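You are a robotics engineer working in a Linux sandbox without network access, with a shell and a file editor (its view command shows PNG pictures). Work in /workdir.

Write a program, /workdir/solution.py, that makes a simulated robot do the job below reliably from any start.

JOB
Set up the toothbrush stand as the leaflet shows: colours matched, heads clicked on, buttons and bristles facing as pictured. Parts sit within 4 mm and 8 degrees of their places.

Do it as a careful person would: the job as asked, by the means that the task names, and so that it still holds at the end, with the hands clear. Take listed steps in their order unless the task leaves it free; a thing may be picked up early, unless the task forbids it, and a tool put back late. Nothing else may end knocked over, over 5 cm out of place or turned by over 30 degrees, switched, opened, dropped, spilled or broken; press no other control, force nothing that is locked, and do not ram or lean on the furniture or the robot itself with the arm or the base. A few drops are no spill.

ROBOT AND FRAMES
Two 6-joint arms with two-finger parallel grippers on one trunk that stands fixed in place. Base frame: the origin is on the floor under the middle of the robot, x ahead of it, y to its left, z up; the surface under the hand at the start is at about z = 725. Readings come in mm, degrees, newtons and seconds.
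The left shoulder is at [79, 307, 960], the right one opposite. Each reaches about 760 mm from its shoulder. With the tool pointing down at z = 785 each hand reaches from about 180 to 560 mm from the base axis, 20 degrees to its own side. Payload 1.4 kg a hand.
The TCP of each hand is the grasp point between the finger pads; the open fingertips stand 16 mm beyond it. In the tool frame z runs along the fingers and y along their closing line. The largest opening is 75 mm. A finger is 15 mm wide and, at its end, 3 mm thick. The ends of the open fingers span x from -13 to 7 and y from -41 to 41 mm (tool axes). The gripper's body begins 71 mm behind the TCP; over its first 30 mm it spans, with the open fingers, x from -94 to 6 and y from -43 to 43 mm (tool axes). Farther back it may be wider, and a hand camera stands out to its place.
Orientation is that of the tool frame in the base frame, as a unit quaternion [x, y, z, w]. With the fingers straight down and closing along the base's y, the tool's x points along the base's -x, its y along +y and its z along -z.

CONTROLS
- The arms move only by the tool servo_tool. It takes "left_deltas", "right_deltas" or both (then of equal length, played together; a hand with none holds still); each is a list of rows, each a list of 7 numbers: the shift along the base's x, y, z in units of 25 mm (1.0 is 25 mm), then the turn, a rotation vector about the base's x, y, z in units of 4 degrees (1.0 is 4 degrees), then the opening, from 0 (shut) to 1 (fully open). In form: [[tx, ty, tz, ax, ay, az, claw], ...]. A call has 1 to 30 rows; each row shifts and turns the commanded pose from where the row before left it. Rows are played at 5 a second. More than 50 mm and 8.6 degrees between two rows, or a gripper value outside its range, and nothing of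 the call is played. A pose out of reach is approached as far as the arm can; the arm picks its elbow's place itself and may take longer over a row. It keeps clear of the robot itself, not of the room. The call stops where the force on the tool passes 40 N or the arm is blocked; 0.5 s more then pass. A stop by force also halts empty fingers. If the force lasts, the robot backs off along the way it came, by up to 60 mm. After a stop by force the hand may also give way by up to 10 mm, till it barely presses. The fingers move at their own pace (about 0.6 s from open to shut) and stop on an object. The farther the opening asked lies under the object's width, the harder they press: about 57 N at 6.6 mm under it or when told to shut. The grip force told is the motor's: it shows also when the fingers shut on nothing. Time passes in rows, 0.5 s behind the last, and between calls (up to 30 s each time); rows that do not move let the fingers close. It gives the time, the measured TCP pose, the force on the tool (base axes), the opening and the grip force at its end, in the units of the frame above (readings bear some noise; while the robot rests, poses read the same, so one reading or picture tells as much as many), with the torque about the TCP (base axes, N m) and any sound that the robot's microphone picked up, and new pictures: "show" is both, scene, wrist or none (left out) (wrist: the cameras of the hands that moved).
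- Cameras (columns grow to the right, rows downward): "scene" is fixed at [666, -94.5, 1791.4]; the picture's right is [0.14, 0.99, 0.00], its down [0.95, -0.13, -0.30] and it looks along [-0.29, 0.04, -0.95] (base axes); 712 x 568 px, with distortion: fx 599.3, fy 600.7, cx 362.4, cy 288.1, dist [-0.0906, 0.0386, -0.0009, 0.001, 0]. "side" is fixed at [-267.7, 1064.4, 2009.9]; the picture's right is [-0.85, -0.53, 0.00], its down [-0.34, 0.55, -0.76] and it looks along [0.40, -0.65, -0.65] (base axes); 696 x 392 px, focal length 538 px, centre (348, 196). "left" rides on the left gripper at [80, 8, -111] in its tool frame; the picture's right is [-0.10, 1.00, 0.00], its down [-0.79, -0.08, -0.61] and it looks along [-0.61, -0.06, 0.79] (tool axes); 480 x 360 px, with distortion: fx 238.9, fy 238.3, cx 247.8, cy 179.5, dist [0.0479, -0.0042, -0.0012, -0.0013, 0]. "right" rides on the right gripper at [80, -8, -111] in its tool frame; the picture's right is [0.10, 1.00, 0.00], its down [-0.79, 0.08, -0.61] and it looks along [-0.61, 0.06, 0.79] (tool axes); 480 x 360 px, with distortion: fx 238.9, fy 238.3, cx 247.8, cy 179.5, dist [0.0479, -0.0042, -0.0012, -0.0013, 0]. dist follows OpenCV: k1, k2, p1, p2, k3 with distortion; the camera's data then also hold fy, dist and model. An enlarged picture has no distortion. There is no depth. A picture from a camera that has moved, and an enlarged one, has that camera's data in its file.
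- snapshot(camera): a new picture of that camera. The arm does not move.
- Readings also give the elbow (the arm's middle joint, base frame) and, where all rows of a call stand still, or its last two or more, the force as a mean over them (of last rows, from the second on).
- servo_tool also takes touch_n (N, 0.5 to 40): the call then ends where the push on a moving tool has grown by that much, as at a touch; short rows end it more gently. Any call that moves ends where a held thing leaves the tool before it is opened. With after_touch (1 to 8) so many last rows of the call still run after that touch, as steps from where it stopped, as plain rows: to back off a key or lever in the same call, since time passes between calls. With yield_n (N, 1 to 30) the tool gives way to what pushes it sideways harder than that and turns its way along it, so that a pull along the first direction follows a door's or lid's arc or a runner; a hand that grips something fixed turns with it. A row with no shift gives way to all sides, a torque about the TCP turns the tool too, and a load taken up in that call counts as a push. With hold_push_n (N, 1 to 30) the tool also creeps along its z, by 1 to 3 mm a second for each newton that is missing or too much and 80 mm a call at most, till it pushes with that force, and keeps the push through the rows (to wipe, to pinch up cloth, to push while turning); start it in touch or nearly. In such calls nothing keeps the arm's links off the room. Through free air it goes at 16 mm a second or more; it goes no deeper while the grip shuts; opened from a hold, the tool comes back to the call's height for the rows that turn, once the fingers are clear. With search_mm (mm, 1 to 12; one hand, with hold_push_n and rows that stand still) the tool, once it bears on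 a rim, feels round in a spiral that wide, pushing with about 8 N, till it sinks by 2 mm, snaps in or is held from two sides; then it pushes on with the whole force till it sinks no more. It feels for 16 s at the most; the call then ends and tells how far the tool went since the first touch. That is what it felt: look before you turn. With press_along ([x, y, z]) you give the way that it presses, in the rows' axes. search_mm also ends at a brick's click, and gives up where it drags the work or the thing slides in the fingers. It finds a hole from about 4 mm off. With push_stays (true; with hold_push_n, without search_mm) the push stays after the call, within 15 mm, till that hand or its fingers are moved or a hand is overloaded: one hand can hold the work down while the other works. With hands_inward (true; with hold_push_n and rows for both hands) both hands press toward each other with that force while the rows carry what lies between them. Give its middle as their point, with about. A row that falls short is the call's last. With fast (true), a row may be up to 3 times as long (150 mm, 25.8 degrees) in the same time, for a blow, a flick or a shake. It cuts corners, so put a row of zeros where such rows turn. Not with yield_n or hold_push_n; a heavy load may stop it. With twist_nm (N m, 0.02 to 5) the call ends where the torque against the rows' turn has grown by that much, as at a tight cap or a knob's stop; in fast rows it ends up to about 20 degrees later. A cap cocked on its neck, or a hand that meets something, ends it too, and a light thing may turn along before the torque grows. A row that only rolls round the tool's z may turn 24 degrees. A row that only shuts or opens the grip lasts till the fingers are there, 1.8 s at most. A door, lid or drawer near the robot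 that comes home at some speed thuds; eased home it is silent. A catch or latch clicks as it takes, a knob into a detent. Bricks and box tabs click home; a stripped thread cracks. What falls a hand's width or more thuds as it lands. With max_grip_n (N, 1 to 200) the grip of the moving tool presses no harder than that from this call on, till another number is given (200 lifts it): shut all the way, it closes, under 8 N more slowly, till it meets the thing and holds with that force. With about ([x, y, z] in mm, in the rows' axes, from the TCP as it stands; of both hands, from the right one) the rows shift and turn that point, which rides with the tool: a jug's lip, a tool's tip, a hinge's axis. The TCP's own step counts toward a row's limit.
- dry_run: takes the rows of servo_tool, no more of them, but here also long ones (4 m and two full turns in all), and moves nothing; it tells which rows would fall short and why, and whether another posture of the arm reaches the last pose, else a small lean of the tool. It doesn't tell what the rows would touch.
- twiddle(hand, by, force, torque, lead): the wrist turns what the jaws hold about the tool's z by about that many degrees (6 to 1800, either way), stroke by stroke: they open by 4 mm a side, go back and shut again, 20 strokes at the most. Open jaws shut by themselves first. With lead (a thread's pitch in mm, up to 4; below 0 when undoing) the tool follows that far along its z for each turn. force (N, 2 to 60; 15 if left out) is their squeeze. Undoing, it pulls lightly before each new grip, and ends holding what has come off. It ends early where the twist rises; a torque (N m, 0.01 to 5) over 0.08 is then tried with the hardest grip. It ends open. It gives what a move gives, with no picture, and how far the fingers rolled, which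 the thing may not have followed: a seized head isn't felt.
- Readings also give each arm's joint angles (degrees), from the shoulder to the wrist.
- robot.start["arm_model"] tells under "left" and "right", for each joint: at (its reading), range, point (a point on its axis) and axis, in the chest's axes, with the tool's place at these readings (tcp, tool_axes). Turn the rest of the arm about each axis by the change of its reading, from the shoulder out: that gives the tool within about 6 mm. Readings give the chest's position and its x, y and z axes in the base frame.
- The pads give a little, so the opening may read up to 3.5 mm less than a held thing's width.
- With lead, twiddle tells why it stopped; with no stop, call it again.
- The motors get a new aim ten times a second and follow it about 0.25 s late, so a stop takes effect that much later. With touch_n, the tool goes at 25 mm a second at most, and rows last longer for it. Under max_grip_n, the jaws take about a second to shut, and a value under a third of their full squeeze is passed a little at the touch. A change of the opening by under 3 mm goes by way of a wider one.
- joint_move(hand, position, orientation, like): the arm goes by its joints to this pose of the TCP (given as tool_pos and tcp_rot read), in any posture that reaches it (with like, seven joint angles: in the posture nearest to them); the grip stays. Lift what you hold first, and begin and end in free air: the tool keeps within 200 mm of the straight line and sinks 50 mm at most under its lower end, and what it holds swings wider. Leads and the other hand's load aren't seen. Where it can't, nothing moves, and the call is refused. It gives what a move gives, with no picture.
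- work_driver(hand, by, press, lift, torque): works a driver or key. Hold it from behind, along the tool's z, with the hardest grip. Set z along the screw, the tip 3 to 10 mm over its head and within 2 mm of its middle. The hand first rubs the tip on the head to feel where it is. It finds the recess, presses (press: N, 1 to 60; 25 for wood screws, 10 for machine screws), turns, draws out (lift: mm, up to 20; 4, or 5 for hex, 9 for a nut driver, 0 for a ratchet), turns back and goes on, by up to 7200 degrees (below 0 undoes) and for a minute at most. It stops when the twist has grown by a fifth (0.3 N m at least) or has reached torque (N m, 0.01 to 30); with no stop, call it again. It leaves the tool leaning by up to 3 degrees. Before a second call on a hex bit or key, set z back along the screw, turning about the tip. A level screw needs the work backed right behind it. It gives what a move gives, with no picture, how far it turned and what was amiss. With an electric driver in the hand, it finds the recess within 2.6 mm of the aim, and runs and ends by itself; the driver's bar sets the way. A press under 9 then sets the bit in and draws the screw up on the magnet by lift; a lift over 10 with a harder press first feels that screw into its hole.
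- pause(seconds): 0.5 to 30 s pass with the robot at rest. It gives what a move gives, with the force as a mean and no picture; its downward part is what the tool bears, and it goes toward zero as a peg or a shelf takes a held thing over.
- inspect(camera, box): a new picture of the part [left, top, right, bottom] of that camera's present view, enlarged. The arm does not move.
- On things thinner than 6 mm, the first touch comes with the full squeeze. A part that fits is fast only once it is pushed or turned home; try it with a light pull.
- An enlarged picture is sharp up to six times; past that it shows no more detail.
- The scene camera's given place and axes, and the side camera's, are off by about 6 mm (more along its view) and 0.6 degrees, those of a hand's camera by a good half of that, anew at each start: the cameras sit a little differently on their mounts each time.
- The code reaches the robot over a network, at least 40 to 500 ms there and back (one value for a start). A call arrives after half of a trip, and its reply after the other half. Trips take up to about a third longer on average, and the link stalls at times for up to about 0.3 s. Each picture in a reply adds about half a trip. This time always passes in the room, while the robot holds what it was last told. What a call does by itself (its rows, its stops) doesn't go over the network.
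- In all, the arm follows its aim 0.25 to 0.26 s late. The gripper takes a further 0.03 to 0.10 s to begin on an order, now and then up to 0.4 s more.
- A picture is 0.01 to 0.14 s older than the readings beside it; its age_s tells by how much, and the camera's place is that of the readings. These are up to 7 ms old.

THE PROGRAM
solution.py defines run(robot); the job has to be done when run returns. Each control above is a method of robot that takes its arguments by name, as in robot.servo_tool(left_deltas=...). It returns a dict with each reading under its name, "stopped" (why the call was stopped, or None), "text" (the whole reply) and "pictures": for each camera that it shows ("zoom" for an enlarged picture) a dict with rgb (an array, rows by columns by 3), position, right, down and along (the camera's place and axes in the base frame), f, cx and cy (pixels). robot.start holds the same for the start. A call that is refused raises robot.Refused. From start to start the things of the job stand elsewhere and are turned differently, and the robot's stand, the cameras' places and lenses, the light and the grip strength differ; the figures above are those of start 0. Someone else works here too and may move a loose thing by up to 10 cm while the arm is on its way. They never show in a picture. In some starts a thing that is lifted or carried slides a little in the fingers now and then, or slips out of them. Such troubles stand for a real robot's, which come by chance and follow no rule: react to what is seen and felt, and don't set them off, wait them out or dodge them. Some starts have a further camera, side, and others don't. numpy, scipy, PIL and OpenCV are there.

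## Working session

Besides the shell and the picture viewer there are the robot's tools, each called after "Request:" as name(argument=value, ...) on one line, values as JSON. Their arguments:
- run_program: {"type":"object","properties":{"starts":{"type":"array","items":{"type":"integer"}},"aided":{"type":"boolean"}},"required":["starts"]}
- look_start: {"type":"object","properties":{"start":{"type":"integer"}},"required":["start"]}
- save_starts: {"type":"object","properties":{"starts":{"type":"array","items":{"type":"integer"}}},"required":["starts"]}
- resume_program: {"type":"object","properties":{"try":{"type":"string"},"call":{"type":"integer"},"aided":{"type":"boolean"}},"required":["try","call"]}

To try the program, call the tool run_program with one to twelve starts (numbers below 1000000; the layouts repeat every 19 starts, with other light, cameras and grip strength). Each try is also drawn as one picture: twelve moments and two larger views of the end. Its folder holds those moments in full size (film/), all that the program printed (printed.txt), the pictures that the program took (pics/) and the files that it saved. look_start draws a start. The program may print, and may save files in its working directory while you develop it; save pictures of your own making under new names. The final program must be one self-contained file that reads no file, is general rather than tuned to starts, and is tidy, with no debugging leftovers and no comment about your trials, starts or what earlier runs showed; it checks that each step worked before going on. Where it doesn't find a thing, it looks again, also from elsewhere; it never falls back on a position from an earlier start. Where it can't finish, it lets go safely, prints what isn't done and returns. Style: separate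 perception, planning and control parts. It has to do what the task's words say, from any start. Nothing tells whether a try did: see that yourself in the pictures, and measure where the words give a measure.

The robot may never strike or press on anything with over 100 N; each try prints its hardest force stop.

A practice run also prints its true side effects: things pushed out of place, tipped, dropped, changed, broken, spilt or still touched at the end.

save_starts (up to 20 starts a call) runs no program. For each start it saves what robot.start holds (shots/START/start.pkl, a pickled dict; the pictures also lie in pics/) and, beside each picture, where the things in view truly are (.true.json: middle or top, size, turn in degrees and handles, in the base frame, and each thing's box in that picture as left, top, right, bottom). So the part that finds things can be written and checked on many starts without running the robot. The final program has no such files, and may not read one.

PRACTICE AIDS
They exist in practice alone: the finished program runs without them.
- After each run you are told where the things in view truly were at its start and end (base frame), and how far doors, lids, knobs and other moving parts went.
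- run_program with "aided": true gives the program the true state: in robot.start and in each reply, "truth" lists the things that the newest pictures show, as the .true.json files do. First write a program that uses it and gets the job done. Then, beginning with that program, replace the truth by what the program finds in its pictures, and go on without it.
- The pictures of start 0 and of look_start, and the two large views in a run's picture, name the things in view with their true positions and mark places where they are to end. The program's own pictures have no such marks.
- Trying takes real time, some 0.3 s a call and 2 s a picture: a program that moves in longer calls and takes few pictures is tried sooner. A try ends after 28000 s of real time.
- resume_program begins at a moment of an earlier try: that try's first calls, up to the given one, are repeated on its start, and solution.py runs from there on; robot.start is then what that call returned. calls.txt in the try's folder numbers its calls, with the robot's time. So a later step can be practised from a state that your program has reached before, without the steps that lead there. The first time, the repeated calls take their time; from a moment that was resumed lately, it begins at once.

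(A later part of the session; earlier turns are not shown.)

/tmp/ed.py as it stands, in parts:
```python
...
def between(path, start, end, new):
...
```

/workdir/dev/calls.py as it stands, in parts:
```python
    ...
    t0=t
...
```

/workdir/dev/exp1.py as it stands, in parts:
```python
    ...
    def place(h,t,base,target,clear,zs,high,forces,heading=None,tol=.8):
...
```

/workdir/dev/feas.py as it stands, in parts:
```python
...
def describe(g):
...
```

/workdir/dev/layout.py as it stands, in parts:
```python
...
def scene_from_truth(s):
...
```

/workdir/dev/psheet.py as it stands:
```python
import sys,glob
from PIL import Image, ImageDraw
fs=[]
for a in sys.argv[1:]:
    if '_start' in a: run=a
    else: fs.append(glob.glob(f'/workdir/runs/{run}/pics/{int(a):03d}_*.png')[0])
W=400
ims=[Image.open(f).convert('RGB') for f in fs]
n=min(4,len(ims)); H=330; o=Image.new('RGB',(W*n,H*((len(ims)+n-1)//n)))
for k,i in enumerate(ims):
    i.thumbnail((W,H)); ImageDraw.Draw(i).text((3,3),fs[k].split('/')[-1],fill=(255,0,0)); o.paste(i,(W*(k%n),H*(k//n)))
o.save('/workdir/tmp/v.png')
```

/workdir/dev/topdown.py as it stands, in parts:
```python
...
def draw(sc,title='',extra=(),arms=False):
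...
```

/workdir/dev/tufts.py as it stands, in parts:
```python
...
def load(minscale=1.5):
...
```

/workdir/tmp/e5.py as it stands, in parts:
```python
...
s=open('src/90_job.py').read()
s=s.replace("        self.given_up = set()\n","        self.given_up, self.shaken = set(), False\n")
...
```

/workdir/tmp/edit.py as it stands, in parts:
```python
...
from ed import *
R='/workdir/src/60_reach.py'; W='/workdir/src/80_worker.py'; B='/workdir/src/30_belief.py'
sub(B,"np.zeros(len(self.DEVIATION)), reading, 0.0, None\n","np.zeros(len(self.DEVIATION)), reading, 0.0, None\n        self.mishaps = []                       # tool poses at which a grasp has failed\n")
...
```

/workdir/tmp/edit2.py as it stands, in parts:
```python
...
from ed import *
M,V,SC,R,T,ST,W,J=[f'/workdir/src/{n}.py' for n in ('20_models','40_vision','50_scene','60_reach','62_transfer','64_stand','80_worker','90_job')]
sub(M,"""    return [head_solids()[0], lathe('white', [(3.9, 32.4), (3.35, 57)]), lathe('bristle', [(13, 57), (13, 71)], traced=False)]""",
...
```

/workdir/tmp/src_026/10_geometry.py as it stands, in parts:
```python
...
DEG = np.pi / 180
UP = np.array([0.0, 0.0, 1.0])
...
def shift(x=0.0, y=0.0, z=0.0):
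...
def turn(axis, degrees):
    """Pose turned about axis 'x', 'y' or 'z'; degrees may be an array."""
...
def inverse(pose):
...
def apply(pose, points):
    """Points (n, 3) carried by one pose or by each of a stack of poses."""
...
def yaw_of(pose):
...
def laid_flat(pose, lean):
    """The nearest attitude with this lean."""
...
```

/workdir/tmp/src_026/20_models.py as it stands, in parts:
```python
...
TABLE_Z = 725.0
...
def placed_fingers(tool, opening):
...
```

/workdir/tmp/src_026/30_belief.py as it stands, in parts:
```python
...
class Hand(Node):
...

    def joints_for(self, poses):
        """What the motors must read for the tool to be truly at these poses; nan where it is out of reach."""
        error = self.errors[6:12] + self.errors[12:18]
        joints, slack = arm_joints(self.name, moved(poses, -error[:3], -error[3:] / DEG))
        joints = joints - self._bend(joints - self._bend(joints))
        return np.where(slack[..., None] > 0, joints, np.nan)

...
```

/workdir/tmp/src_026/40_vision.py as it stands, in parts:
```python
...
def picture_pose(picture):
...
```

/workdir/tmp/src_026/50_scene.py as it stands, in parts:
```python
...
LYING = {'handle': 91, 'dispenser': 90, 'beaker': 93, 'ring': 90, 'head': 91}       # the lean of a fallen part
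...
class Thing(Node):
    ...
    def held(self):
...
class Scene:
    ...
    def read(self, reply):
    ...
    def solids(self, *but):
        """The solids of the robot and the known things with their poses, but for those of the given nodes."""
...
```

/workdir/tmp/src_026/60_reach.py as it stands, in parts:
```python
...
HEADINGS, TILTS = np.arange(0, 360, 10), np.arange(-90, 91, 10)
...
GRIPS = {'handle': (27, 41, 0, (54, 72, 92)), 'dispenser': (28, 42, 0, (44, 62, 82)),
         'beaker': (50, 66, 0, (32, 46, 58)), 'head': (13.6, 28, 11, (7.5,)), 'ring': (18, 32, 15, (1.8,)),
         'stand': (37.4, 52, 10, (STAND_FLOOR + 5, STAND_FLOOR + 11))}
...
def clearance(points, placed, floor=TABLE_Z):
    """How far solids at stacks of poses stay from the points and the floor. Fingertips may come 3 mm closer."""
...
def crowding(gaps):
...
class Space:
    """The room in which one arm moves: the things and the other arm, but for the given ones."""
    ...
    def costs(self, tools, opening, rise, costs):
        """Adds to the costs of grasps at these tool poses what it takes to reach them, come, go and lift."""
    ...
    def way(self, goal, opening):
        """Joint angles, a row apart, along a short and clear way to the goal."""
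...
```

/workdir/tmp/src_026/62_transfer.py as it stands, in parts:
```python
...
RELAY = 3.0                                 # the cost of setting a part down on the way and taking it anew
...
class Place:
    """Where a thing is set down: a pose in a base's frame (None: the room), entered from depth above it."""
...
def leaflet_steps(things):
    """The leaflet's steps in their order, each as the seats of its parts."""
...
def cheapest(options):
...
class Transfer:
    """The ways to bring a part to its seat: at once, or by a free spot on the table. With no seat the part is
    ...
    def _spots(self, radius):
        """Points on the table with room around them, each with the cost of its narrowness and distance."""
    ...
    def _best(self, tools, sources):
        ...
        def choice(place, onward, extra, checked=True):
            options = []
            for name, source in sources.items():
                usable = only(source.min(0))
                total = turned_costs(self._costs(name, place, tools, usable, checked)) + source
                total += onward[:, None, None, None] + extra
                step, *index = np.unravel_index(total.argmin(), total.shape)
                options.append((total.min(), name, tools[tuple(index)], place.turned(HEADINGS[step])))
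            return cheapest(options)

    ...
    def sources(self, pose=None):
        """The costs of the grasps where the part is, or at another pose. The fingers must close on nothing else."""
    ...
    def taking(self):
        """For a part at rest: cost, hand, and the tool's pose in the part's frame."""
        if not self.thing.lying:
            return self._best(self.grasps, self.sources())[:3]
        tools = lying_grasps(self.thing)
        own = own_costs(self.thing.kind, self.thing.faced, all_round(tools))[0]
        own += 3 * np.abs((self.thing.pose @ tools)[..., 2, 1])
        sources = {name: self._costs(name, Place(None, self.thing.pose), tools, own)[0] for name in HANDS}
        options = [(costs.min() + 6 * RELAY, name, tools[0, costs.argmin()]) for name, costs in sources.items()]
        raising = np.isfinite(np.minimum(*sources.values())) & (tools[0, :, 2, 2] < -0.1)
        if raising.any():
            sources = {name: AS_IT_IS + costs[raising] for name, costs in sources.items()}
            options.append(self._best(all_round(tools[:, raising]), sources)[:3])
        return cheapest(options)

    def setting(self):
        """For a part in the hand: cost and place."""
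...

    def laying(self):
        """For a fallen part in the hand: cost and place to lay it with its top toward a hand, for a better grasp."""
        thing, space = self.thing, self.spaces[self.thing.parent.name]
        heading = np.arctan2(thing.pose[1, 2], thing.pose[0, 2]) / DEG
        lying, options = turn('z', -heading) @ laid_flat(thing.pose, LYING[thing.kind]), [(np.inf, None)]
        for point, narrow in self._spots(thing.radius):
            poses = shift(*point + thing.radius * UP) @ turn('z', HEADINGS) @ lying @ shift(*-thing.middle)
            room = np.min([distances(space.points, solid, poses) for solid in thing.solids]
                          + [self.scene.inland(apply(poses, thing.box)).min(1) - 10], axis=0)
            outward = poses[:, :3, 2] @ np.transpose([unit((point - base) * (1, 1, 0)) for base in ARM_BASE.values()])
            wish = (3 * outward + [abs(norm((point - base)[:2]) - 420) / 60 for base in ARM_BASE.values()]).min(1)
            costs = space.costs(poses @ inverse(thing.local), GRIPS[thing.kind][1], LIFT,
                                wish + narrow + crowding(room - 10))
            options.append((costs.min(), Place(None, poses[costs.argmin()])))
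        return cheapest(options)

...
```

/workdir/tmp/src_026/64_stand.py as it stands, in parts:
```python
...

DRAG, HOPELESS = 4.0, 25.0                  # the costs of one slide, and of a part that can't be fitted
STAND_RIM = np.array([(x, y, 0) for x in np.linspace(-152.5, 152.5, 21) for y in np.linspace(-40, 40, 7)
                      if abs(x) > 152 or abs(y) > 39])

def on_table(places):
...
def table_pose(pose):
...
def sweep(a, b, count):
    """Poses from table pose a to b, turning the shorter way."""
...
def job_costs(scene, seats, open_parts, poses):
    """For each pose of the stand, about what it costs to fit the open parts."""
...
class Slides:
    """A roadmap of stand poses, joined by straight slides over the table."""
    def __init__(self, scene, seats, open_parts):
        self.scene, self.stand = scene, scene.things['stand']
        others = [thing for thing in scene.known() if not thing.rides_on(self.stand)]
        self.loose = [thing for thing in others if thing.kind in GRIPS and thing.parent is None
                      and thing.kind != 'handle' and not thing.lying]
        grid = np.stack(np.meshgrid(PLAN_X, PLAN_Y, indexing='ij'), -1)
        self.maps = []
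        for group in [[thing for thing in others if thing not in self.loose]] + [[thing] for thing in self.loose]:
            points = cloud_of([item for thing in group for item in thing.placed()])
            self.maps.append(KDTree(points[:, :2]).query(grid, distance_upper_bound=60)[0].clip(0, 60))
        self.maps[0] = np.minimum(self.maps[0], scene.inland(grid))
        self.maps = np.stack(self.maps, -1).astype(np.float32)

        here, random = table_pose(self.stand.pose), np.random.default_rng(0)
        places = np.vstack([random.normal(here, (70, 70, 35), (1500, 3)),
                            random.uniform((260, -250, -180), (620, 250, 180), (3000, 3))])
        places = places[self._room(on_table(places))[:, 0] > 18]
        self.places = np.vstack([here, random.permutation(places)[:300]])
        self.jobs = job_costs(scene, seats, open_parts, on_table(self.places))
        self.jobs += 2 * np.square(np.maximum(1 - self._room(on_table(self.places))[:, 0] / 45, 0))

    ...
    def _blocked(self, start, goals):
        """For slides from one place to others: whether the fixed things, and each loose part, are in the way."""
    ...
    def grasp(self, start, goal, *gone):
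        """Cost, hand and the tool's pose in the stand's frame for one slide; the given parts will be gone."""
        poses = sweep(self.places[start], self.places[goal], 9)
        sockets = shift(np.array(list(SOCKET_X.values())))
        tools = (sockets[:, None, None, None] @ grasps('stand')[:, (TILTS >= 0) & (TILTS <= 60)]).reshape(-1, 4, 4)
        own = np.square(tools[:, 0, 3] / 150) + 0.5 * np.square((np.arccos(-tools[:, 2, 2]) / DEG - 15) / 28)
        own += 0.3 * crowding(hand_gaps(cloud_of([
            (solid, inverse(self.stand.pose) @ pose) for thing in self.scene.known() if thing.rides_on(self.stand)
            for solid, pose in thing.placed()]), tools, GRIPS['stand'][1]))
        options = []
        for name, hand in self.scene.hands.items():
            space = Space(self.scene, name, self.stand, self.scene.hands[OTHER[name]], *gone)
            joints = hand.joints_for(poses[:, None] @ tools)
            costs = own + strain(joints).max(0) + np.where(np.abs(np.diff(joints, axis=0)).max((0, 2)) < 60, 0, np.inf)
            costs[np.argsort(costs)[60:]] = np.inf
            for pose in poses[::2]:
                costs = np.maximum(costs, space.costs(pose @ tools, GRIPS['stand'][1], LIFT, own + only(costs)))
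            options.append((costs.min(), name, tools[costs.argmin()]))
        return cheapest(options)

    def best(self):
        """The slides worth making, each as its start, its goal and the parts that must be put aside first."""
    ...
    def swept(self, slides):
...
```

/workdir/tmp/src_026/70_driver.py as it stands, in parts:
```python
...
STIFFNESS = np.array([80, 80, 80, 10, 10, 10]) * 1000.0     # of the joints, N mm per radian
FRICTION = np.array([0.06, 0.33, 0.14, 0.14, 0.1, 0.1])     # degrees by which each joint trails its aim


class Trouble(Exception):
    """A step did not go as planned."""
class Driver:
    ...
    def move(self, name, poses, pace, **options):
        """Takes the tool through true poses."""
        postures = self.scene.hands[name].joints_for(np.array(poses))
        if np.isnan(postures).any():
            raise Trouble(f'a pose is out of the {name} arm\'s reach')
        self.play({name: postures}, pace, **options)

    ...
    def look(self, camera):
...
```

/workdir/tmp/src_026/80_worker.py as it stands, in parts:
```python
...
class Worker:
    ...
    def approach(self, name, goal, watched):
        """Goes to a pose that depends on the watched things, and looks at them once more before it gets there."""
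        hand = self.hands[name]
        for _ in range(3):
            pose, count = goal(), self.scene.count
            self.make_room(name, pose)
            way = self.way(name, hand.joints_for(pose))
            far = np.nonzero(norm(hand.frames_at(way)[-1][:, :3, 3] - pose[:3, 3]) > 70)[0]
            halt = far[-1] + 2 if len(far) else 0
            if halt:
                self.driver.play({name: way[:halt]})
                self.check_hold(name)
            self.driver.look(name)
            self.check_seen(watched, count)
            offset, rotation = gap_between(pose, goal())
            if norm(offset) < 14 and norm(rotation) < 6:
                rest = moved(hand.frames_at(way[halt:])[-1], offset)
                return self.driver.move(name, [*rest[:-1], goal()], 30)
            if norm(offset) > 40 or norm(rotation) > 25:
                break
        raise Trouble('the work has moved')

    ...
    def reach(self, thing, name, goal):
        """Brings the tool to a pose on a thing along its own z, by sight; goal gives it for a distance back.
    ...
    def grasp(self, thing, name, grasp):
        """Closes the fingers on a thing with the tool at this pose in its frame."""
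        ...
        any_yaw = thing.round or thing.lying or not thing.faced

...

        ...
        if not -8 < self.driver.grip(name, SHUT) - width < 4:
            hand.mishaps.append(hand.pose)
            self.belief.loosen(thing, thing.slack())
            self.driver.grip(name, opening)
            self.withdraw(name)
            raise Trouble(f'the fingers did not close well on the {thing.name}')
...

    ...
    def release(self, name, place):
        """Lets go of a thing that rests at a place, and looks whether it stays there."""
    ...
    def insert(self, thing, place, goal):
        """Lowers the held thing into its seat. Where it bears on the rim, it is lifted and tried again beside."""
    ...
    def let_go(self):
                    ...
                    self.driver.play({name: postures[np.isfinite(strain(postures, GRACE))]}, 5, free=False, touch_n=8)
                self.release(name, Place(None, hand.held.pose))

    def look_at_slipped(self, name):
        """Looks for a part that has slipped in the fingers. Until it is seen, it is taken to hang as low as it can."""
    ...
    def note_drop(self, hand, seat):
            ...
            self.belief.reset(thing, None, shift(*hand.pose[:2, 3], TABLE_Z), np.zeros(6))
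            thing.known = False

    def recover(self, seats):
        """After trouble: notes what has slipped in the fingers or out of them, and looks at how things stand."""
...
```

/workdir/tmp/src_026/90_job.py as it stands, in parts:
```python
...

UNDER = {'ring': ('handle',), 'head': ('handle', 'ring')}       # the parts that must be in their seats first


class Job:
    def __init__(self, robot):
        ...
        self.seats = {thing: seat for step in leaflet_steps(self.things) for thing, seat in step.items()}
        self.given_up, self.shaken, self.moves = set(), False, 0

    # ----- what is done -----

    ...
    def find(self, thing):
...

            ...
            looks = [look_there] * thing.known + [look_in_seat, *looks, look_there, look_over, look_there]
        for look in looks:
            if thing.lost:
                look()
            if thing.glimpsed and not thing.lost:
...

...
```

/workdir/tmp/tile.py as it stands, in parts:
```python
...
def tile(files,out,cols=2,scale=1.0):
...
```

```bash
cd /workdir; python dev/psheet.py 026_start214 2459 2470 2473 2475 2477 2481 2488 2490 2509 2511 2513 2545; for n in 2470 2475 2511 2545 2577; do cat runs/026_start214/pics/${n}_*.json | cut -c1-170; echo; done; sed -n 2430,2442p runs/026_start214/calls.txt; sed -n 122,186p src/10_geometry.py
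```

```text
{"position": [372.0, -69.7, 845.9], "right": [0.6854, 0.7255, 0.0615], "down": [0.1866, -0.2567, 0.9483], "along": [0.7038, -0.6385, -0.3114], "f": 442.9, "cx": 244.5, "c

{"position": [506.5, 52.0, 940.8], "right": [0.4649, 0.8465, 0.2595], "down": [-0.0861, -0.2485, 0.9647], "along": [0.8812, -0.4709, -0.0427], "f": 238.9, "cx": 247.8, "c

{"position": [489.1, 105.1, 988.5], "right": [0.5332, 0.8422, 0.0799], "down": [0.1681, -0.1981, 0.9657], "along": [0.8291, -0.5015, -0.2472], "f": 238.9, "cx": 247.8, "c

{"position": [452.7, 30.2, 926.0], "right": [0.4638, 0.8841, 0.0566], "down": [0.2602, -0.197, 0.9452], "along": [0.8468, -0.4236, -0.3215], "f": 238.9, "cx": 247.8, "cy"

{"position": [459.7, 39.2, 925.1], "right": [0.516, 0.8541, 0.0648], "down": [0.2493, -0.222, 0.9427], "along": [0.8195, -0.4702, -0.3275], "f": 238.9, "cx": 247.8, "cy":

2430 2726.1 s inspect
2431 2727.5 s servo_tool
2432 2727.6 s inspect
2433 2729.4 s servo_tool
2434 2731.4 s servo_tool
2435 2731.6 s inspect
2436 2738.5 s servo_tool
2437 2738.6 s snapshot
2438 2739.7 s servo_tool
2439 2739.8 s snapshot
2440 2744.6 s servo_tool
2441 2744.7 s snapshot
2442 2746.8 s servo_tool

def carried(deviation, pose):
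    """The covariance of a twist whose standard deviations are given in the axes of this pose."""
    root = adjoint(pose) * deviation
    return root @ root.T


# ---------------------------------------------------------------------
# The arms: base yaw, shoulder, elbow, wrist pitch, wrist yaw, roll (degrees)
# ---------------------------------------------------------------------

HANDS = ('left', 'right')
OTHER = {'left': 'right', 'right': 'left'}
ARM_BASE = {'left': np.array([60.0, 300.0, 960.0]), 'right': np.array([60.0, -300.0, 960.0])}
SHOULDER, UPPER_ARM, FOREARM, WRIST, HAND = 20.0, 264.0, (245.0, 60.0), 74.0, (166.3, 44.0)
JOINT_AXES = 'zyyyzx'
JOINT_LOW = np.array([-148, -88, -88, -88, -88, -118])
JOINT_HIGH = np.array([148, 118, 85, 88, 88, 118])
LINKS = [shift(SHOULDER), shift(z=UPPER_ARM), shift(FOREARM[0], 0, FOREARM[1]), shift(WRIST), shift(),
         shift(HAND[0], 0, -HAND[1]) @ turn('y', 90)]


def arm_frames(hand, joints):
    """The frames of the six joints and, last, the tool."""
    pose, frames = frame(position=ARM_BASE[hand]), []
    for index, (axis, link) in enumerate(zip(JOINT_AXES, LINKS)):
        pose = pose @ turn(axis, joints[..., index])
        frames.append(pose)
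        pose = pose @ link
    return frames + [pose]


def arm_jacobian(hand, joints):
    """Twist of the tool in its own axes for one radian of each joint."""
    *frames, tool = arm_frames(hand, joints)
    axes = np.array([pose[:3, 'xyz'.index(axis)] for pose, axis in zip(frames, JOINT_AXES)])
    levers = tool[:3, 3] - np.array([pose[:3, 3] for pose in frames])
    return np.vstack([(np.cross(axes, levers) @ tool[:3, :3]).T, (axes @ tool[:3, :3]).T])


def arm_joints(hand, tool):
    """Joint angles for tool poses, and how far (mm) the wrist is inside its reach."""
    centre = tool[..., :3, 3] - HAND[1] * tool[..., :3, 0] - HAND[0] * tool[..., :3, 2] - ARM_BASE[hand]
    yaw = np.arctan2(centre[..., 1], centre[..., 0]) / DEG
    wrist = turn('z', -yaw) @ tool @ turn('y', -90)
    pitch = np.arctan2(-wrist[..., 2, 0], wrist[..., 0, 0])
    swing = np.arcsin(np.clip(wrist[..., 1, 0], -1, 1))
    roll = np.arctan2(-wrist[..., 1, 2], wrist[..., 1, 1])
    out = norm(centre[..., :2]) - SHOULDER - WRIST * np.cos(pitch)
    up = centre[..., 2] + WRIST * np.sin(pitch)
    span, forearm = np.hypot(out, up), np.hypot(*FOREARM)
    rise = np.arctan2(up, out) + np.arccos(np.clip(
        (UPPER_ARM ** 2 + span ** 2 - forearm ** 2) / (2 * UPPER_ARM * span), -1, 1))
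    slope = np.arctan2(FOREARM[1], FOREARM[0]) - np.arctan2(up - UPPER_ARM * np.sin(rise),
                                                            out - UPPER_ARM * np.cos(rise))
    shoulder = np.pi / 2 - rise
    joints = np.stack([yaw * DEG, shoulder, slope - shoulder, pitch - slope, swing, roll], -1) / DEG
    return wrap(joints), UPPER_ARM + forearm - span


def tool_pose(position, heading, tilt):
    """Fingers down, leaning forward by tilt toward the heading, closing level."""
    return frame((turn('z', heading) @ turn('y', 180 - np.asarray(tilt)))[..., :3, :3], position)
```

View /workdir/tmp/v.png

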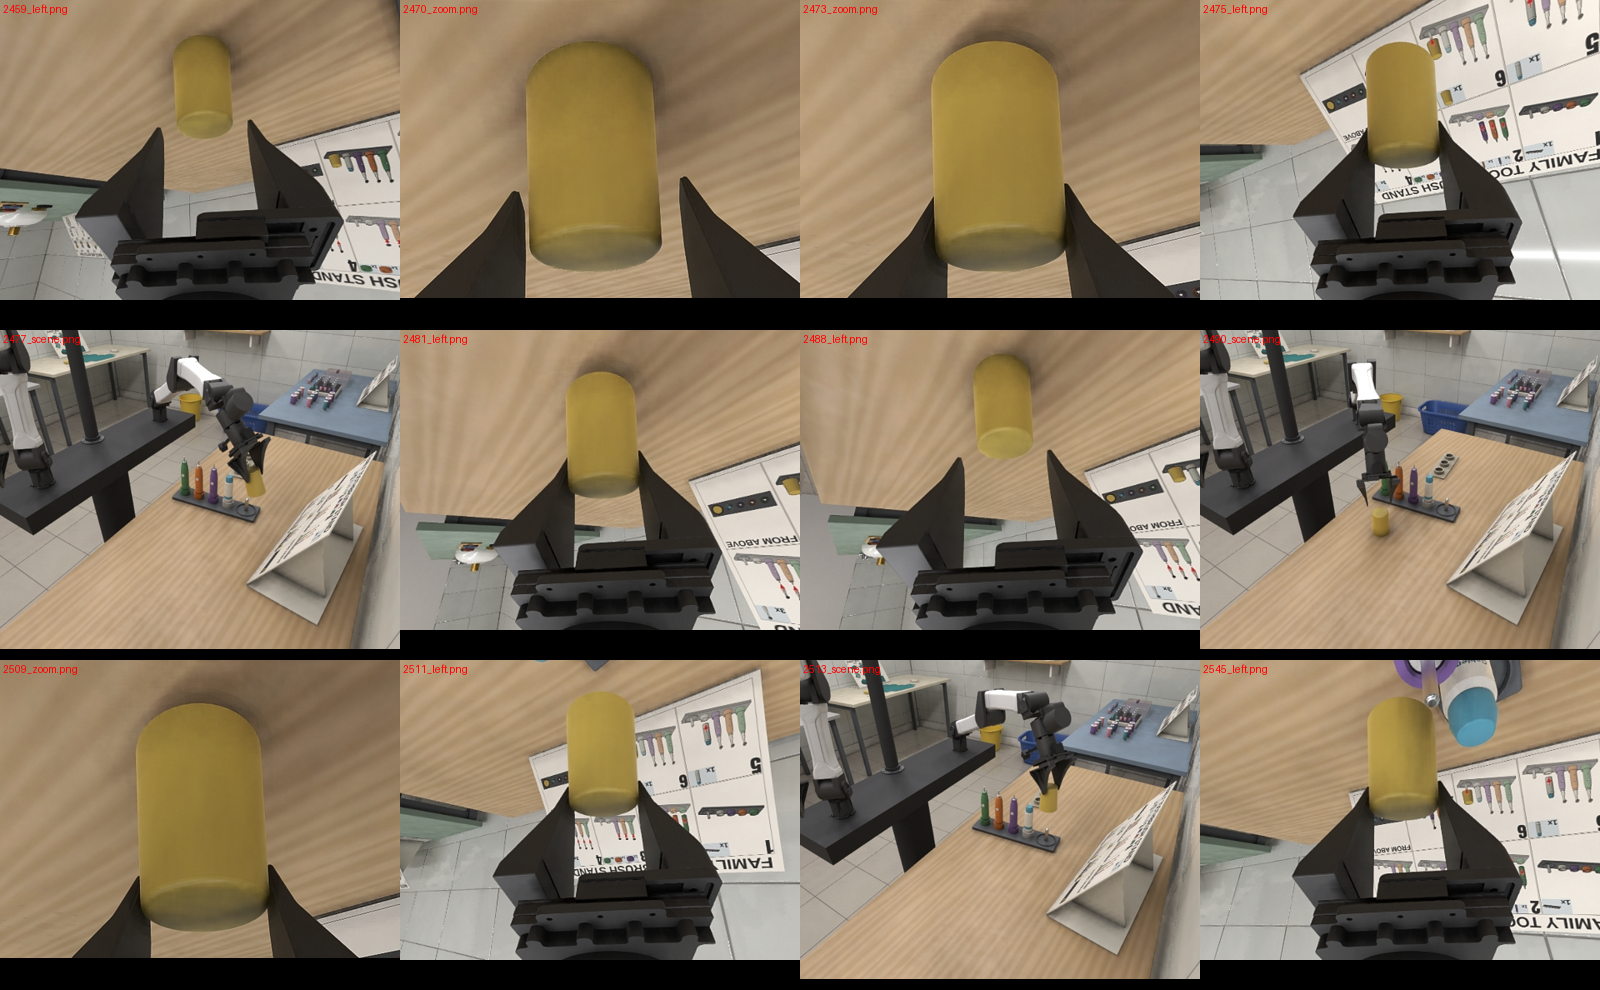

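```bash
cd /workdir; cat dev/ed.py; sed -n 1,27p src/10_geometry.py; cat > tmp/fix1.py <<'EOF'
import re
def sub(f,a,b):
    p=f'/workdir/src/{f}.py'; s=open(p).read(); assert s.count(a)==1,(f,s.count(a),a); open(p,'w').write(s.replace(a,b))
# reach leeway
sub('30_belief','''    def joints_for(self, poses):
        """What the motors must read for the tool to be truly at these poses; nan where it is out of reach."""''',
'''    def joints_for(self, poses, leeway=0.0):
        """What the motors must read for the tool to be truly at these poses; nan where the stretched arm falls short
        by more than the leeway."""''')
sub('30_belief','slack[..., None] > 0, joints','slack[..., None] > -leeway, joints')
sub('70_driver','''degrees by which each joint trails its aim
''','''degrees by which each joint trails its aim
LEEWAY = 8.0                                                # mm by which a stretched arm may fall short on its way
''')
sub('70_driver','joints_for(np.array(poses))','joints_for(np.array(poses), LEEWAY)')
sub('80_worker','way = self.way(name, hand.joints_for(pose))','way = self.way(name, hand.joints_for(pose, LEEWAY))')
# laying
sub('62_transfer','''        options = [(costs.min() + 6 * RELAY, name, tools[0, costs.argmin()]) for name, costs in sources.items()]
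''','''        laying = {name: costs + self._laid(name, tools[0])[1] / 2 + 6 * RELAY for name, costs in sources.items()}
        options = [(costs.min(), name, tools[0, costs.argmin()]) for name, costs in laying.items()]
''')
sub('62_transfer','''    def laying(self):
        """For a fallen part in the hand: cost and place to lay it with its top toward a hand, for a better grasp."""
        thing, space = self.thing, self.spaces[self.thing.parent.name]
        heading = np.arctan2(thing.pose[1, 2], thing.pose[0, 2]) / DEG
        lying, options = turn('z', -heading) @ laid_flat(thing.pose, LYING[thing.kind]), [(np.inf, None)]
        for point, narrow in self._spots(thing.radius):
            poses = shift(*point + thing.radius * UP) @ turn('z', HEADINGS) @ lying @ shift(*-thing.middle)
''','''    def _laid(self, name, tools):
        """The fallen part's pose when laid flat at the origin and, for tool poses in its frame, how far above that it
        must be let go for the open hand to clear the table."""
        thing = self.thing
        pose = shift(z=thing.radius) @ laid_flat(thing.pose, LYING[thing.kind]) @ shift(*-thing.middle)
        hand = [(solid, pose @ tools) for solid in self.scene.hands[name].solids]
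        gaps = clearance(np.zeros((0, 3)), hand + placed_fingers(pose @ tools, GRIPS[thing.kind][1]), 0)
        return pose, np.maximum(5 - gaps, 0)

    def laying(self):
        """For a fallen part in the hand: cost and place to lay it with its top toward a hand, for a better grasp."""
        thing, space, options = self.thing, self.spaces[self.thing.parent.name], [(np.inf, None)]
        lying, (height,) = self._laid(thing.parent.name, inverse(thing.local)[None])
        for point, narrow in self._spots(thing.radius):
            poses = shift(*point + height * UP) @ turn('z', HEADINGS) @ lying
''')
sub('80_worker','''                self.release(name, Place(None, hand.held.pose))

    def look_at_slipped''','''                hand.mishaps.append(hand.pose)
                self.release(name, Place(None, hand.held.pose))

    def look_at_slipped''')
# slides
sub('64_stand','''            options.append((costs.min(), name, tools[costs.argmin()]))
        return cheapest(options)

    def best''','''            for index in np.argsort(costs):
                if costs[index] < cheapest(options)[0]:
                    options.append((costs[index] + self._brushing(space, track @ tools[index]), name, tools[index]))
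        return cheapest(options)

    @staticmethod
    def _brushing(space, tools):
        """The cost of what the arm passes while the tool goes through these poses, which lie close together."""
        joints = space.hand.joints_for(tools)
        if np.isnan(joints).any():
            return np.inf
        gaps = space.gaps(joints, GRIPS['stand'][1])
        return float(crowding((gaps - np.minimum(np.arange(len(gaps)), SLIDE_MARGIN)).min()))

    def best''')
sub('64_stand','''        poses = sweep(self.places[start], self.places[goal], 9)
''','''        poses, track = (sweep(self.places[start], self.places[goal], count) for count in (9, 61))
''')
sub('64_stand','''        options = []
        for name, hand in self.scene.hands.items():
            space = Space(self.scene, name, self.stand''','''        options = [(np.inf, None, None)]
        for name, hand in self.scene.hands.items():
            space = Space(self.scene, name, self.stand''')
sub('64_stand','''that can't be fitted
''','''that can't be fitted
SLIDE_MARGIN = 8.0                          # how far a slide may stray from its plan
''')
sub('64_stand','''        self.jobs = job_costs(scene, seats, open_parts, on_table(self.places))
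''','''        strayed = self.places + np.outer(np.arange(len(self.places)) > 0, (SLIDE_MARGIN, 0, 0))
        self.jobs = np.maximum(*(job_costs(scene, seats, open_parts, on_table(at)) for at in (self.places, strayed)))
''')
# searches
sub('90_job','''        self.given_up, self.shaken, self.moves = set(), False, 0
''','''        self.given_up, self.shaken, self.moves = set(), False, 0
        self.vain_searches = dict.fromkeys(self.things.values(), 0)
''')
sub('90_job','''        for look in looks:
            if thing.lost:
                look()''','''        for look in looks:
            if thing.lost and self.vain_searches[thing] < SEARCHES:
                look()''')
sub('90_job','''            thing.known = False
            raise Trouble(f'the {thing.name} is not to be found')''','''            thing.known = False
            self.vain_searches[thing] += 1
            raise Trouble(f'the {thing.name} is not to be found')''')
sub('90_job','''must be in their seats first
''','''must be in their seats first
SEARCHES = 3                                                    # so often the whole table is searched for one thing
''')
EOF
cp -r src tmp/src_before27; cd dev; (time python feas2.py 5) 2>&1 | tail; cd ..; python tmp/fix1.py; cd dev; (time python feas2.py 5) 2>&1 | tail
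```

```text
def sub(path, old, new):
    s=open(path).read(); assert s.count(old)==1,(path,old,s.count(old))
    open(path,'w').write(s.replace(old,new))
def between(path, start, end, new):
    s=open(path).read(); a=s.index(start); b=s.index(end,a) if end else len(s)
    open(path,'w').write(s[:a]+new+s[b:])
"""Sets up the toothbrush stand as its leaflet shows.

Perception matches the outlines of solid models in every picture; one filter keeps the poses of all things and the
errors of the arms and cameras. Planning chooses hands, grasps and clear ways. Control carries them out by sight and
checks each move. The job takes the leaflet's steps in their order and, after any trouble, goes on from what it sees.
"""

import contextlib
import functools
import itertools

import cv2
import numpy as np
from scipy import ndimage
from scipy.sparse.csgraph import dijkstra
from scipy.spatial import ConvexHull, KDTree
from scipy.spatial.distance import cdist
from scipy.spatial.transform import Rotation

# =====================================================================
# Geometry. Poses are 4 x 4 matrices in mm; a twist is (shift, turn in rad).
# =====================================================================

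DEG = np.pi / 180
UP = np.array([0.0, 0.0, 1.0])
CORNERS = np.array(list(itertools.product((-1.0, 1.0), repeat=3)))

5 n301 now 40.4 best 8.0 8s 7s
   [647.   9.  82.] -> [466.  50. -22.] job 11.1 1.8 right x-68 t50 ['beaker']
   11 0.2Lt10 0.3Lt10 0.3Lt10 | 1.3Rt20 1.5Rt20 1.4Rt30 | 0.7Rt20 0.7Rt20 0.9Rt30 | 3.0Rt60 | 1.1Rt40 |

real	0m27.404s
user	0m26.767s
sys	0m0.428s
5 n301 now 40.4 best 8.0 11s 11s
   [647.   9.  82.] -> [620.  20.  57.] job 40.2 1.1 right x-118 t30 []
   [620.  20.  57.] -> [466.  37. -38.] job 9.8 1.0 right x-118 t20 ['beaker']
   11 0.2Lt10 0.3Lt10 0.2Lt10 | 1.3Rt20 1.4Rt20 1.4Rt30 | 0.7Rt20 0.7Rt20 0.6Rt20 | 3.5Lt-30 | 0.3Rt30 |

real	0m33.849s
user	0m33.409s
sys	0m0.412s
```

```bash
cd /workdir; python dev/calls.py 026_start214 60 110 | tr '\n' ' '; cat > tmp/chk214.py <<'EOF'
import sys; sys.path.insert(0,'/workdir/dev')
from feas import *
import json,glob
sc=scene_from_truth(5)
def tool(n):
    p=json.load(open(glob.glob(f'/workdir/runs/026_start214/pics/{n:03d}_*.json')[0])); return picture_pose(p)@inverse(sc.mounts['right'])
a,b=tool(92),tool(96)
print(a.round(2),b.round(2))
end=on_table(np.array([491.,34,5])); g=inverse(end)@b; start=table_pose(a@inverse(g)); print(start,g[:3,3])
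track=sweep(start,np.array([491.,34,5]),61)
space=Space(sc,'right',sc.things['stand'],sc.hands['left'],sc.things['beaker'])
g[2,3]-=0
print(space.gaps(space.hand.joints_for(track@g),52).round())
EOF
python tmp/chk214.py
```

```text
(1.0) (2.0) 75R 76Z 77S [64 120s] (17.6) (0.9) 81R (2.6) 83R 84Z (2.0) 86Z (1.4) 89Z (1.8) 91Z (1.3) (6.6) (2.0) 96R (1.5) (1.0) (2.2) 100R 101Z (7.5) 104R 105Z (7.2) (1.6) 109S [91 180s] 110Z 111Z 112Z 113Z 114Z 115Z 116Z 117Z 118Z 119Z 120Z 121Z 122Z 123Z 124Z 126Z 127Z 128Z 129Z Traceback (most recent call last):
  File "/workdir/tmp/chk214.py", line 7, in <module>
    a,b=tool(92),tool(96)
        ~~~~^^^^
  File "/workdir/tmp/chk214.py", line 6, in tool
    p=json.load(open(glob.glob(f'/workdir/runs/026_start214/pics/{n:03d}_*.json')[0])); return picture_pose(p)@inverse(sc.mounts['right'])
                     ~~~~~~~~~~~~~~~~~~~~~~~~~~~~~~~~~~~~~~~~~~~~~~~~~~~~~~~~~~~~^^^
IndexError: list index out of range
```

```bash
cd /workdir; sed -i 's/tool(92)/tool(91)/' tmp/chk214.py; python tmp/chk214.py
```

```text
[[ -0.42  -0.84   0.35 653.73]
 [ -0.5    0.53   0.68 -83.08]
 [ -0.76   0.11  -0.64 760.45]
 [  0.     0.     0.     1.  ]] [[ -0.6    0.48   0.65 429.76]
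 [  0.34   0.88  -0.34  21.85]
 [ -0.73   0.02  -0.69 756.68]
 [  0.     0.     0.     1.  ]]
[644.92 -18.39  90.51] [-62.06  -6.77  31.68]
[ 19.  19.  12.   6.   0.  -6. -11. -11.  -4.   2.   4.   7.  14.  16.  16.  15.  15.  15.  19.  19.  19.  19.  19.  19.  19.  19.  19.  19.  19.  19.  19.  19.  19.  19.  19.  19.  19.  19.  19.
  19.  19.  19.  19.  19.  19.  19.  19.  19.  19.  19.  19.  19.  19.  19.  19.  19.  19.  19.  19.  19.  19.]
```

```bash
cd /workdir; cat > tmp/fix2.py <<'EOF'
import sys; sys.path.insert(0,'/workdir/dev')
from ed import *
between('/workdir/src/64_stand.py','    def swept(self, slides):',None,'''    def swept(self, slides):
        """Points over which the stand and the camera of the hand on it pass."""
        points = []
        for start, goal, gone in slides:
            _, name, tool = self.grasp(start, goal, *gone)
            outline = [STAND_RIM] + ([] if name is None else [apply(tool, self.scene.hands[name].solids[-1].points)])
            points.extend(apply(sweep(self.places[start], self.places[goal], 21), np.vstack(outline)))
        return np.vstack(points)


''')
EOF
python tmp/fix2.py
cat > tmp/askew.py <<'EOF'
import sys; sys.path.insert(0,'/workdir/dev')
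from feas import *
from lyingtest import describe
def plan(sc,th,seat,tag):
    out=tag; t0=time.time()
    for step in range(5):
        cost,hand,g=Transfer(sc,th,seat).taking()
        out+=f' take {cost:.1f}'
        if not np.isfinite(cost): out+=' FAIL'; break
        H=sc.hands[hand]; tool=th.pose@g; out+=f' {hand} {describe(tool)} (g{np.arccos(-g[2,2])/DEG:.0f})'
        H.local=tool; H.held=th; th.parent=H; th.local=inverse(g)
        T=Transfer(sc,th,seat); cost,place=T.setting(); what='seat' if place and place.base else 'spot'
        if not np.isfinite(cost): (cost,place),what=(T.laying(),'lay') if th.lying else (Transfer(sc,th,None).setting(),'aside')
        out+=f' -> {what} {cost:.1f}'; H.held=None; th.parent=None
        if not np.isfinite(cost): out+=' FAIL'; break
        th.local=place.pose
        if place.base: out+=f' off {yaw_of(place.local):.0f} OK'; break
        out+=f' {place.pose[:3,3].round()};'
        if th.lying: th.local=shift(*th.pose[:2,3],TABLE_Z+th.radius)@laid_flat(th.pose,LYING[th.kind])
    print(out,f'{time.time()-t0:.0f}s',flush=True)
def setup(s,upto):
    sc=scene_from_truth(s); seats={t:p for st in leaflet_steps(sc.things) for t,p in st.items()}
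    for t,seat in seats.items():
        if t.name==upto: return sc,t,seat
        t.parent,t.local=seat.base,seat.local
rnd=np.random.default_rng(int(sys.argv[1]))
if sys.argv[1]=='0':
    sc,th,seat=setup(3,'dispenser'); st=sc.things['stand']; print(table_pose(st.pose))
    for side in (1,-1):
        th.parent=None; th.local=st.pose@shift(-90,side*120,14)@turn('x',side*81.5); plan(sc,th,seat,f'disp {th.pose[:3,3].round()}')
    for x in (40,110):
        for side in (1,-1):
            th.parent=None; th.local=st.pose@shift(x,side*25,27)@turn('x',-side*97); plan(sc,th,seat,f'disp {th.pose[:3,3].round()}')
else:
    sc,th,seat=setup(17,'purple handle'); h=sc.things['holder']; print(table_pose(h.pose))
    for yaw in (43,100,160,220,280,340):
        th.parent=None; th.local=shift(*h.pose[:3,3]+(0,0,37))@turn('z',yaw)@turn('x',102)@shift(z=-20)@turn('z',100); plan(sc,th,seat,f'handle {yaw}')
EOF
cd dev; (python ../tmp/askew.py 0 > ../tmp/a0.txt 2>&1 & python ../tmp/askew.py 1 > ../tmp/a1.txt 2>&1; wait); cat ../tmp/a0.txt ../tmp/a1.txt
```

```text
[503. -71. -28.]
disp [480.  77. 739.] take 22.7 left hd62 t-39 (g120) -> lay 0.1 [477. 168. 743.]; take 4.7 left hd102 t-20 (g70) -> seat 1.3 off 20 OK 7s
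disp [ 367. -135.  739.] take 23.0 right hd62 t39 (g120) -> lay -1.5 [ 297. -102.  744.]; take 3.0 right hd102 t-30 (g60) -> seat 0.8 off 30 OK 7s
disp [550. -68. 752.] take 20.9 right hd62 t33 (g130) -> lay -1.8 [ 297. -102.  739.]; take 3.0 right hd102 t-30 (g60) -> seat 0.8 off 30 OK 6s
disp [ 527. -112.  752.] take 3.0 right hd62 t47 (g50) -> seat 0.7 off -150 OK 1s
disp [ 612. -101.  752.] take 20.3 right hd62 t43 (g140) -> lay -1.5 [307. -99. 739.]; take 3.0 right hd112 t-30 (g60) -> seat 0.6 off 20 OK 6s
disp [ 588. -145.  752.] take 3.1 right hd62 t37 (g60) -> seat 0.8 off -150 OK 0s
[ 379.  195. -105.]
handle 43 take 7.3 right hd-51 t-24 (g80) -> seat 2.9 off -30 OK 2s
handle 100 take 20.8 left hd10 t-12 (g90) -> lay -1.5 [378.  57. 741.]; take 4.3 right hd50 t51 (g40) -> seat 0.7 off 0 OK 9s
handle 160 take 8.0 left hd66 t-24 (g80) -> seat 3.5 off -120 OK 1s
handle 220 take 6.5 left hd-50 t52 (g50) -> seat 3.6 off -60 OK 1s
handle 280 take 22.5 left hd10 t-18 (g120) -> lay -0.9 [387.  48. 744.]; take 4.9 right hd40 t51 (g40) -> seat 1.0 off 0 OK 10s
handle 340 take 4.3 right hd66 t54 (g50) -> seat 0.7 off 0 OK 1s
```

```bash
cd /workdir; cat > tmp/slides.py <<'EOF'
import sys; sys.path.insert(0,'/workdir/dev')
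from feas import *
for s in map(int,sys.argv[1].split(',')):
    t0=time.time(); sc=scene_from_truth(s); seats={t:p for st in leaflet_steps(sc.things) for t,p in st.items()}
    sl=Slides(sc,seats,list(seats)); t1=time.time(); path=sl.best(); t2=time.time()
    txt=f'{s} now {sl.jobs[0]:.1f} best {sl.jobs.min():.1f} {t1-t0:.0f}s {t2-t1:.0f}s'
    for a,b,gone in path:
        for t in gone:
            c,name,g=Transfer(sc,t,None,sl.swept(path)).taking()
            if not np.isfinite(c): txt+=f'\n   cannot move {t.name}'; continue
            t.parent=sc.hands[name]; t.local=inverse(g); c2,pl=Transfer(sc,t,None,sl.swept(path)).setting(); t.parent,t.local=None,pl.local
            txt+=f'\n   {t.name} to {pl.local[:2,3].round()}'
        c,name,g=sl.grasp(a,b); txt+=f'\n   {sl.places[a].round()} -> {sl.places[b].round()} job {sl.jobs[b]:.1f} {c:.1f} {name} '+(f'x{g[0,3]:.0f} {describe(g)}' if name else '')
    print(txt,flush=True)
EOF
cd dev; (python ../tmp/slides.py 0,2,4,6,8,10,12,14,16,18 > ../tmp/a0.txt 2>&1 & python ../tmp/slides.py 1,3,5,7,9,11,13,15,17 > ../tmp/a1.txt 2>&1; wait); cat ../tmp/a0.txt ../tmp/a1.txt
```

```text
0 now 8.2 best 7.5 15s 0s
2 now 21.2 best 8.0 15s 3s
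   green ring to [510. 450.]
   [ 457.  118. -171.] -> [ 304.  -30. -104.] job 8.0 0.3 right x48 t20
4 now 25.9 best 11.7 12s 3s
   green ring to [ 375. -450.]
   [ 555.   45. -144.] -> [ 430.  -21. -116.] job 14.2 0.2 right x48 t20
6 now 34.7 best 24.9 16s 3s
   orange ring to [ 375. -450.]
   [466. -72. -88.] -> [ 330.  -59. -114.] job 24.9 0.1 right x-7 t10
8 now 78.3 best 13.6 10s 2s
   [593. -84.  18.] -> [536. -50. -87.] job 18.2 0.6 right x-9 t30
10 now 9.1 best 7.6 12s 0s
12 now 15.8 best 9.8 12s 1s
14 now 70.8 best 26.9 9s 3s
   [603.   3.  15.] -> [490. -16. -49.] job 27.0 0.5 right x-63 t20
16 now 42.4 best 8.4 10s 2s
   dispenser to [420. 450.]
   [ 594.  -16. -178.] -> [516. -21. -61.] job 11.4 0.6 right x50 t30
18 now 15.6 best 7.3 12s 2s
   [491.   9.   5.] -> [396.  63. -34.] job 7.3 0.1 left x-8 t10
1 now 21.8 best 9.7 13s 3s
   [ 557.   -4. -109.] -> [430.  -3. -51.] job 11.4 0.3 right x48 t20
3 now 8.9 best 7.7 17s 0s
5 now 40.4 best 8.0 14s 13s
   [647.   9.  82.] -> [620.  20.  57.] job 40.2 1.1 right x-118 t30
   beaker to [600. 405.]
   [620.  20.  57.] -> [466.  37. -38.] job 9.8 1.0 right x-118 t20
7 now 37.5 best 8.5 13s 3s
   [548. -15. -13.] -> [484.  -3. -34.] job 8.5 0.2 right x-8 t20
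9 now 47.7 best 13.7 13s 109s
   [ 698.   47. -101.] -> [ 700.  -34. -102.] job 93.1 inf None 
   beaker to [465. 450.]
   green ring to [ 465. -450.]
   [ 700.  -34. -102.] -> [551. -93. -50.] job 15.8 inf None 
11 now 43.5 best 10.0 13s 2s
   [529.  80.   7.] -> [458.  80.  -2.] job 10.0 0.1 left x-8 t10
13 now 33.9 best 12.7 15s 3s
   beaker to [600. 360.]
   green ring to [ 330. -450.]
   [584. 122. 122.] -> [440. 137.   6.] job 13.3 0.4 left x48 t10
15 now 10.0 best 9.2 9s 0s
17 now 7.6 best 7.3 11s 0s
```

```bash
cd /workdir; cat > tmp/s9.py <<'EOF'
import sys; sys.path.insert(0,'/workdir/dev')
from feas import *
sc=scene_from_truth(9); seats={t:p for st in leaflet_steps(sc.things) for t,p in st.items()}
sl=Slides(sc,seats,list(seats))
old=S.Slides._brushing
def br(space,tools):
    j=space.hand.joints_for(tools); g=space.gaps(j,52); print('   ',describe(tools[0]),np.isnan(j).any(),g[::3].round().astype(int)); return old(space,tools)
S.Slides._brushing=staticmethod(br)
for b in np.argsort(sl.jobs)[:14]:
    print(sl.places[b].round(),sl.jobs[b].round(1),sl._blocked(0,np.array([b]))); print(sl.grasp(0,b,*sl.loose)[:2])
from topdown import draw
tile([draw(sc,9)],'/workdir/tmp/v.png',1)
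EOF
cd dev; python ../tmp/s9.py 2>&1 | head -70; ls ../runs | grep -E "start(9|28|104|123|142|199)$"
```

```text
[525. -35. -48.] 13.7 [[ True  True False  True False False]]
    t50 False [15 22 25 25 25 25 25 25 25 25 25 25 25 25 25 25 25 25 25 25 25]
(np.float64(1.6169796763425224), 'left')
[421.  47. -91.] 14.0 [[ True  True False  True False  True]]
    t50 False [25 25 25 25 25 25 25 25 25 25 25 25 25 25 25 25 25 25 25 25 25]
(np.float64(1.1121247772721363), 'left')
[485.  67. -62.] 14.3 [[ True  True False  True False False]]
    t50 False [15 19 19 25 25 25 25 25 25 25 25 25 25 25 25 25 25 25 25 25 25]
    t50 False [25 25 25 25 25 25 25 25 25 25 25 25 25 25 25 25 25 25 25 25 25]
(np.float64(1.370580429650128), 'left')
[540. -26. -56.] 14.4 [[ True  True False False False False]]
    t50 False [15 22 25 25 25 25 25 25 25 25 25 25 25 25 25 25 25 25 25 25 25]
(np.float64(1.4915815046304222), 'left')
[534. -31. -60.] 14.8 [[ True  True False  True False False]]
    t50 False [15 22 25 25 25 25 25 25 25 25 25 25 25 25 25 25 25 25 25 25 25]
    t50 False [25 25 25 25 25 25 25 25 25 25 25 25 25 25 25 25 25 25 25 25 25]
(np.float64(1.4438762903539755), 'left')
[551. -93. -50.] 15.8 [[ True  True False  True False False]]
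(inf, None)
[533. -50. -28.] 16.0 [[ True  True False  True False  True]]
(inf, None)
[536.  28. -32.] 17.2 [[ True  True False False False False]]
    t50 False [10 16 20 20 20 20 20 20 20 20 20 20 20 20 20 20 20 20 20 20 20]
(np.float64(2.7711626582710402), 'left')
[562. -43. -38.] 17.3 [[ True  True False False False False]]
(inf, None)
[559. -14. -26.] 17.9 [[ True  True False False False False]]
(inf, None)
[ 565. -110.  -51.] 18.5 [[ True  True False  True False False]]
(inf, None)
[ 581. -108.  -46.] 19.0 [[ True  True False  True False False]]
(inf, None)
[568.  16. -37.] 19.2 [[ True  True False False False False]]
    t60 False [6 6 6 6 6 6 6 6 6 6 6 6 6 6 6 6 6 6 6 6 6]
(inf, None)
[ 588. -127.  -66.] 19.3 [[ True  True False  True False False]]
(inf, None)
008_start9
017_start104
022_start123
```

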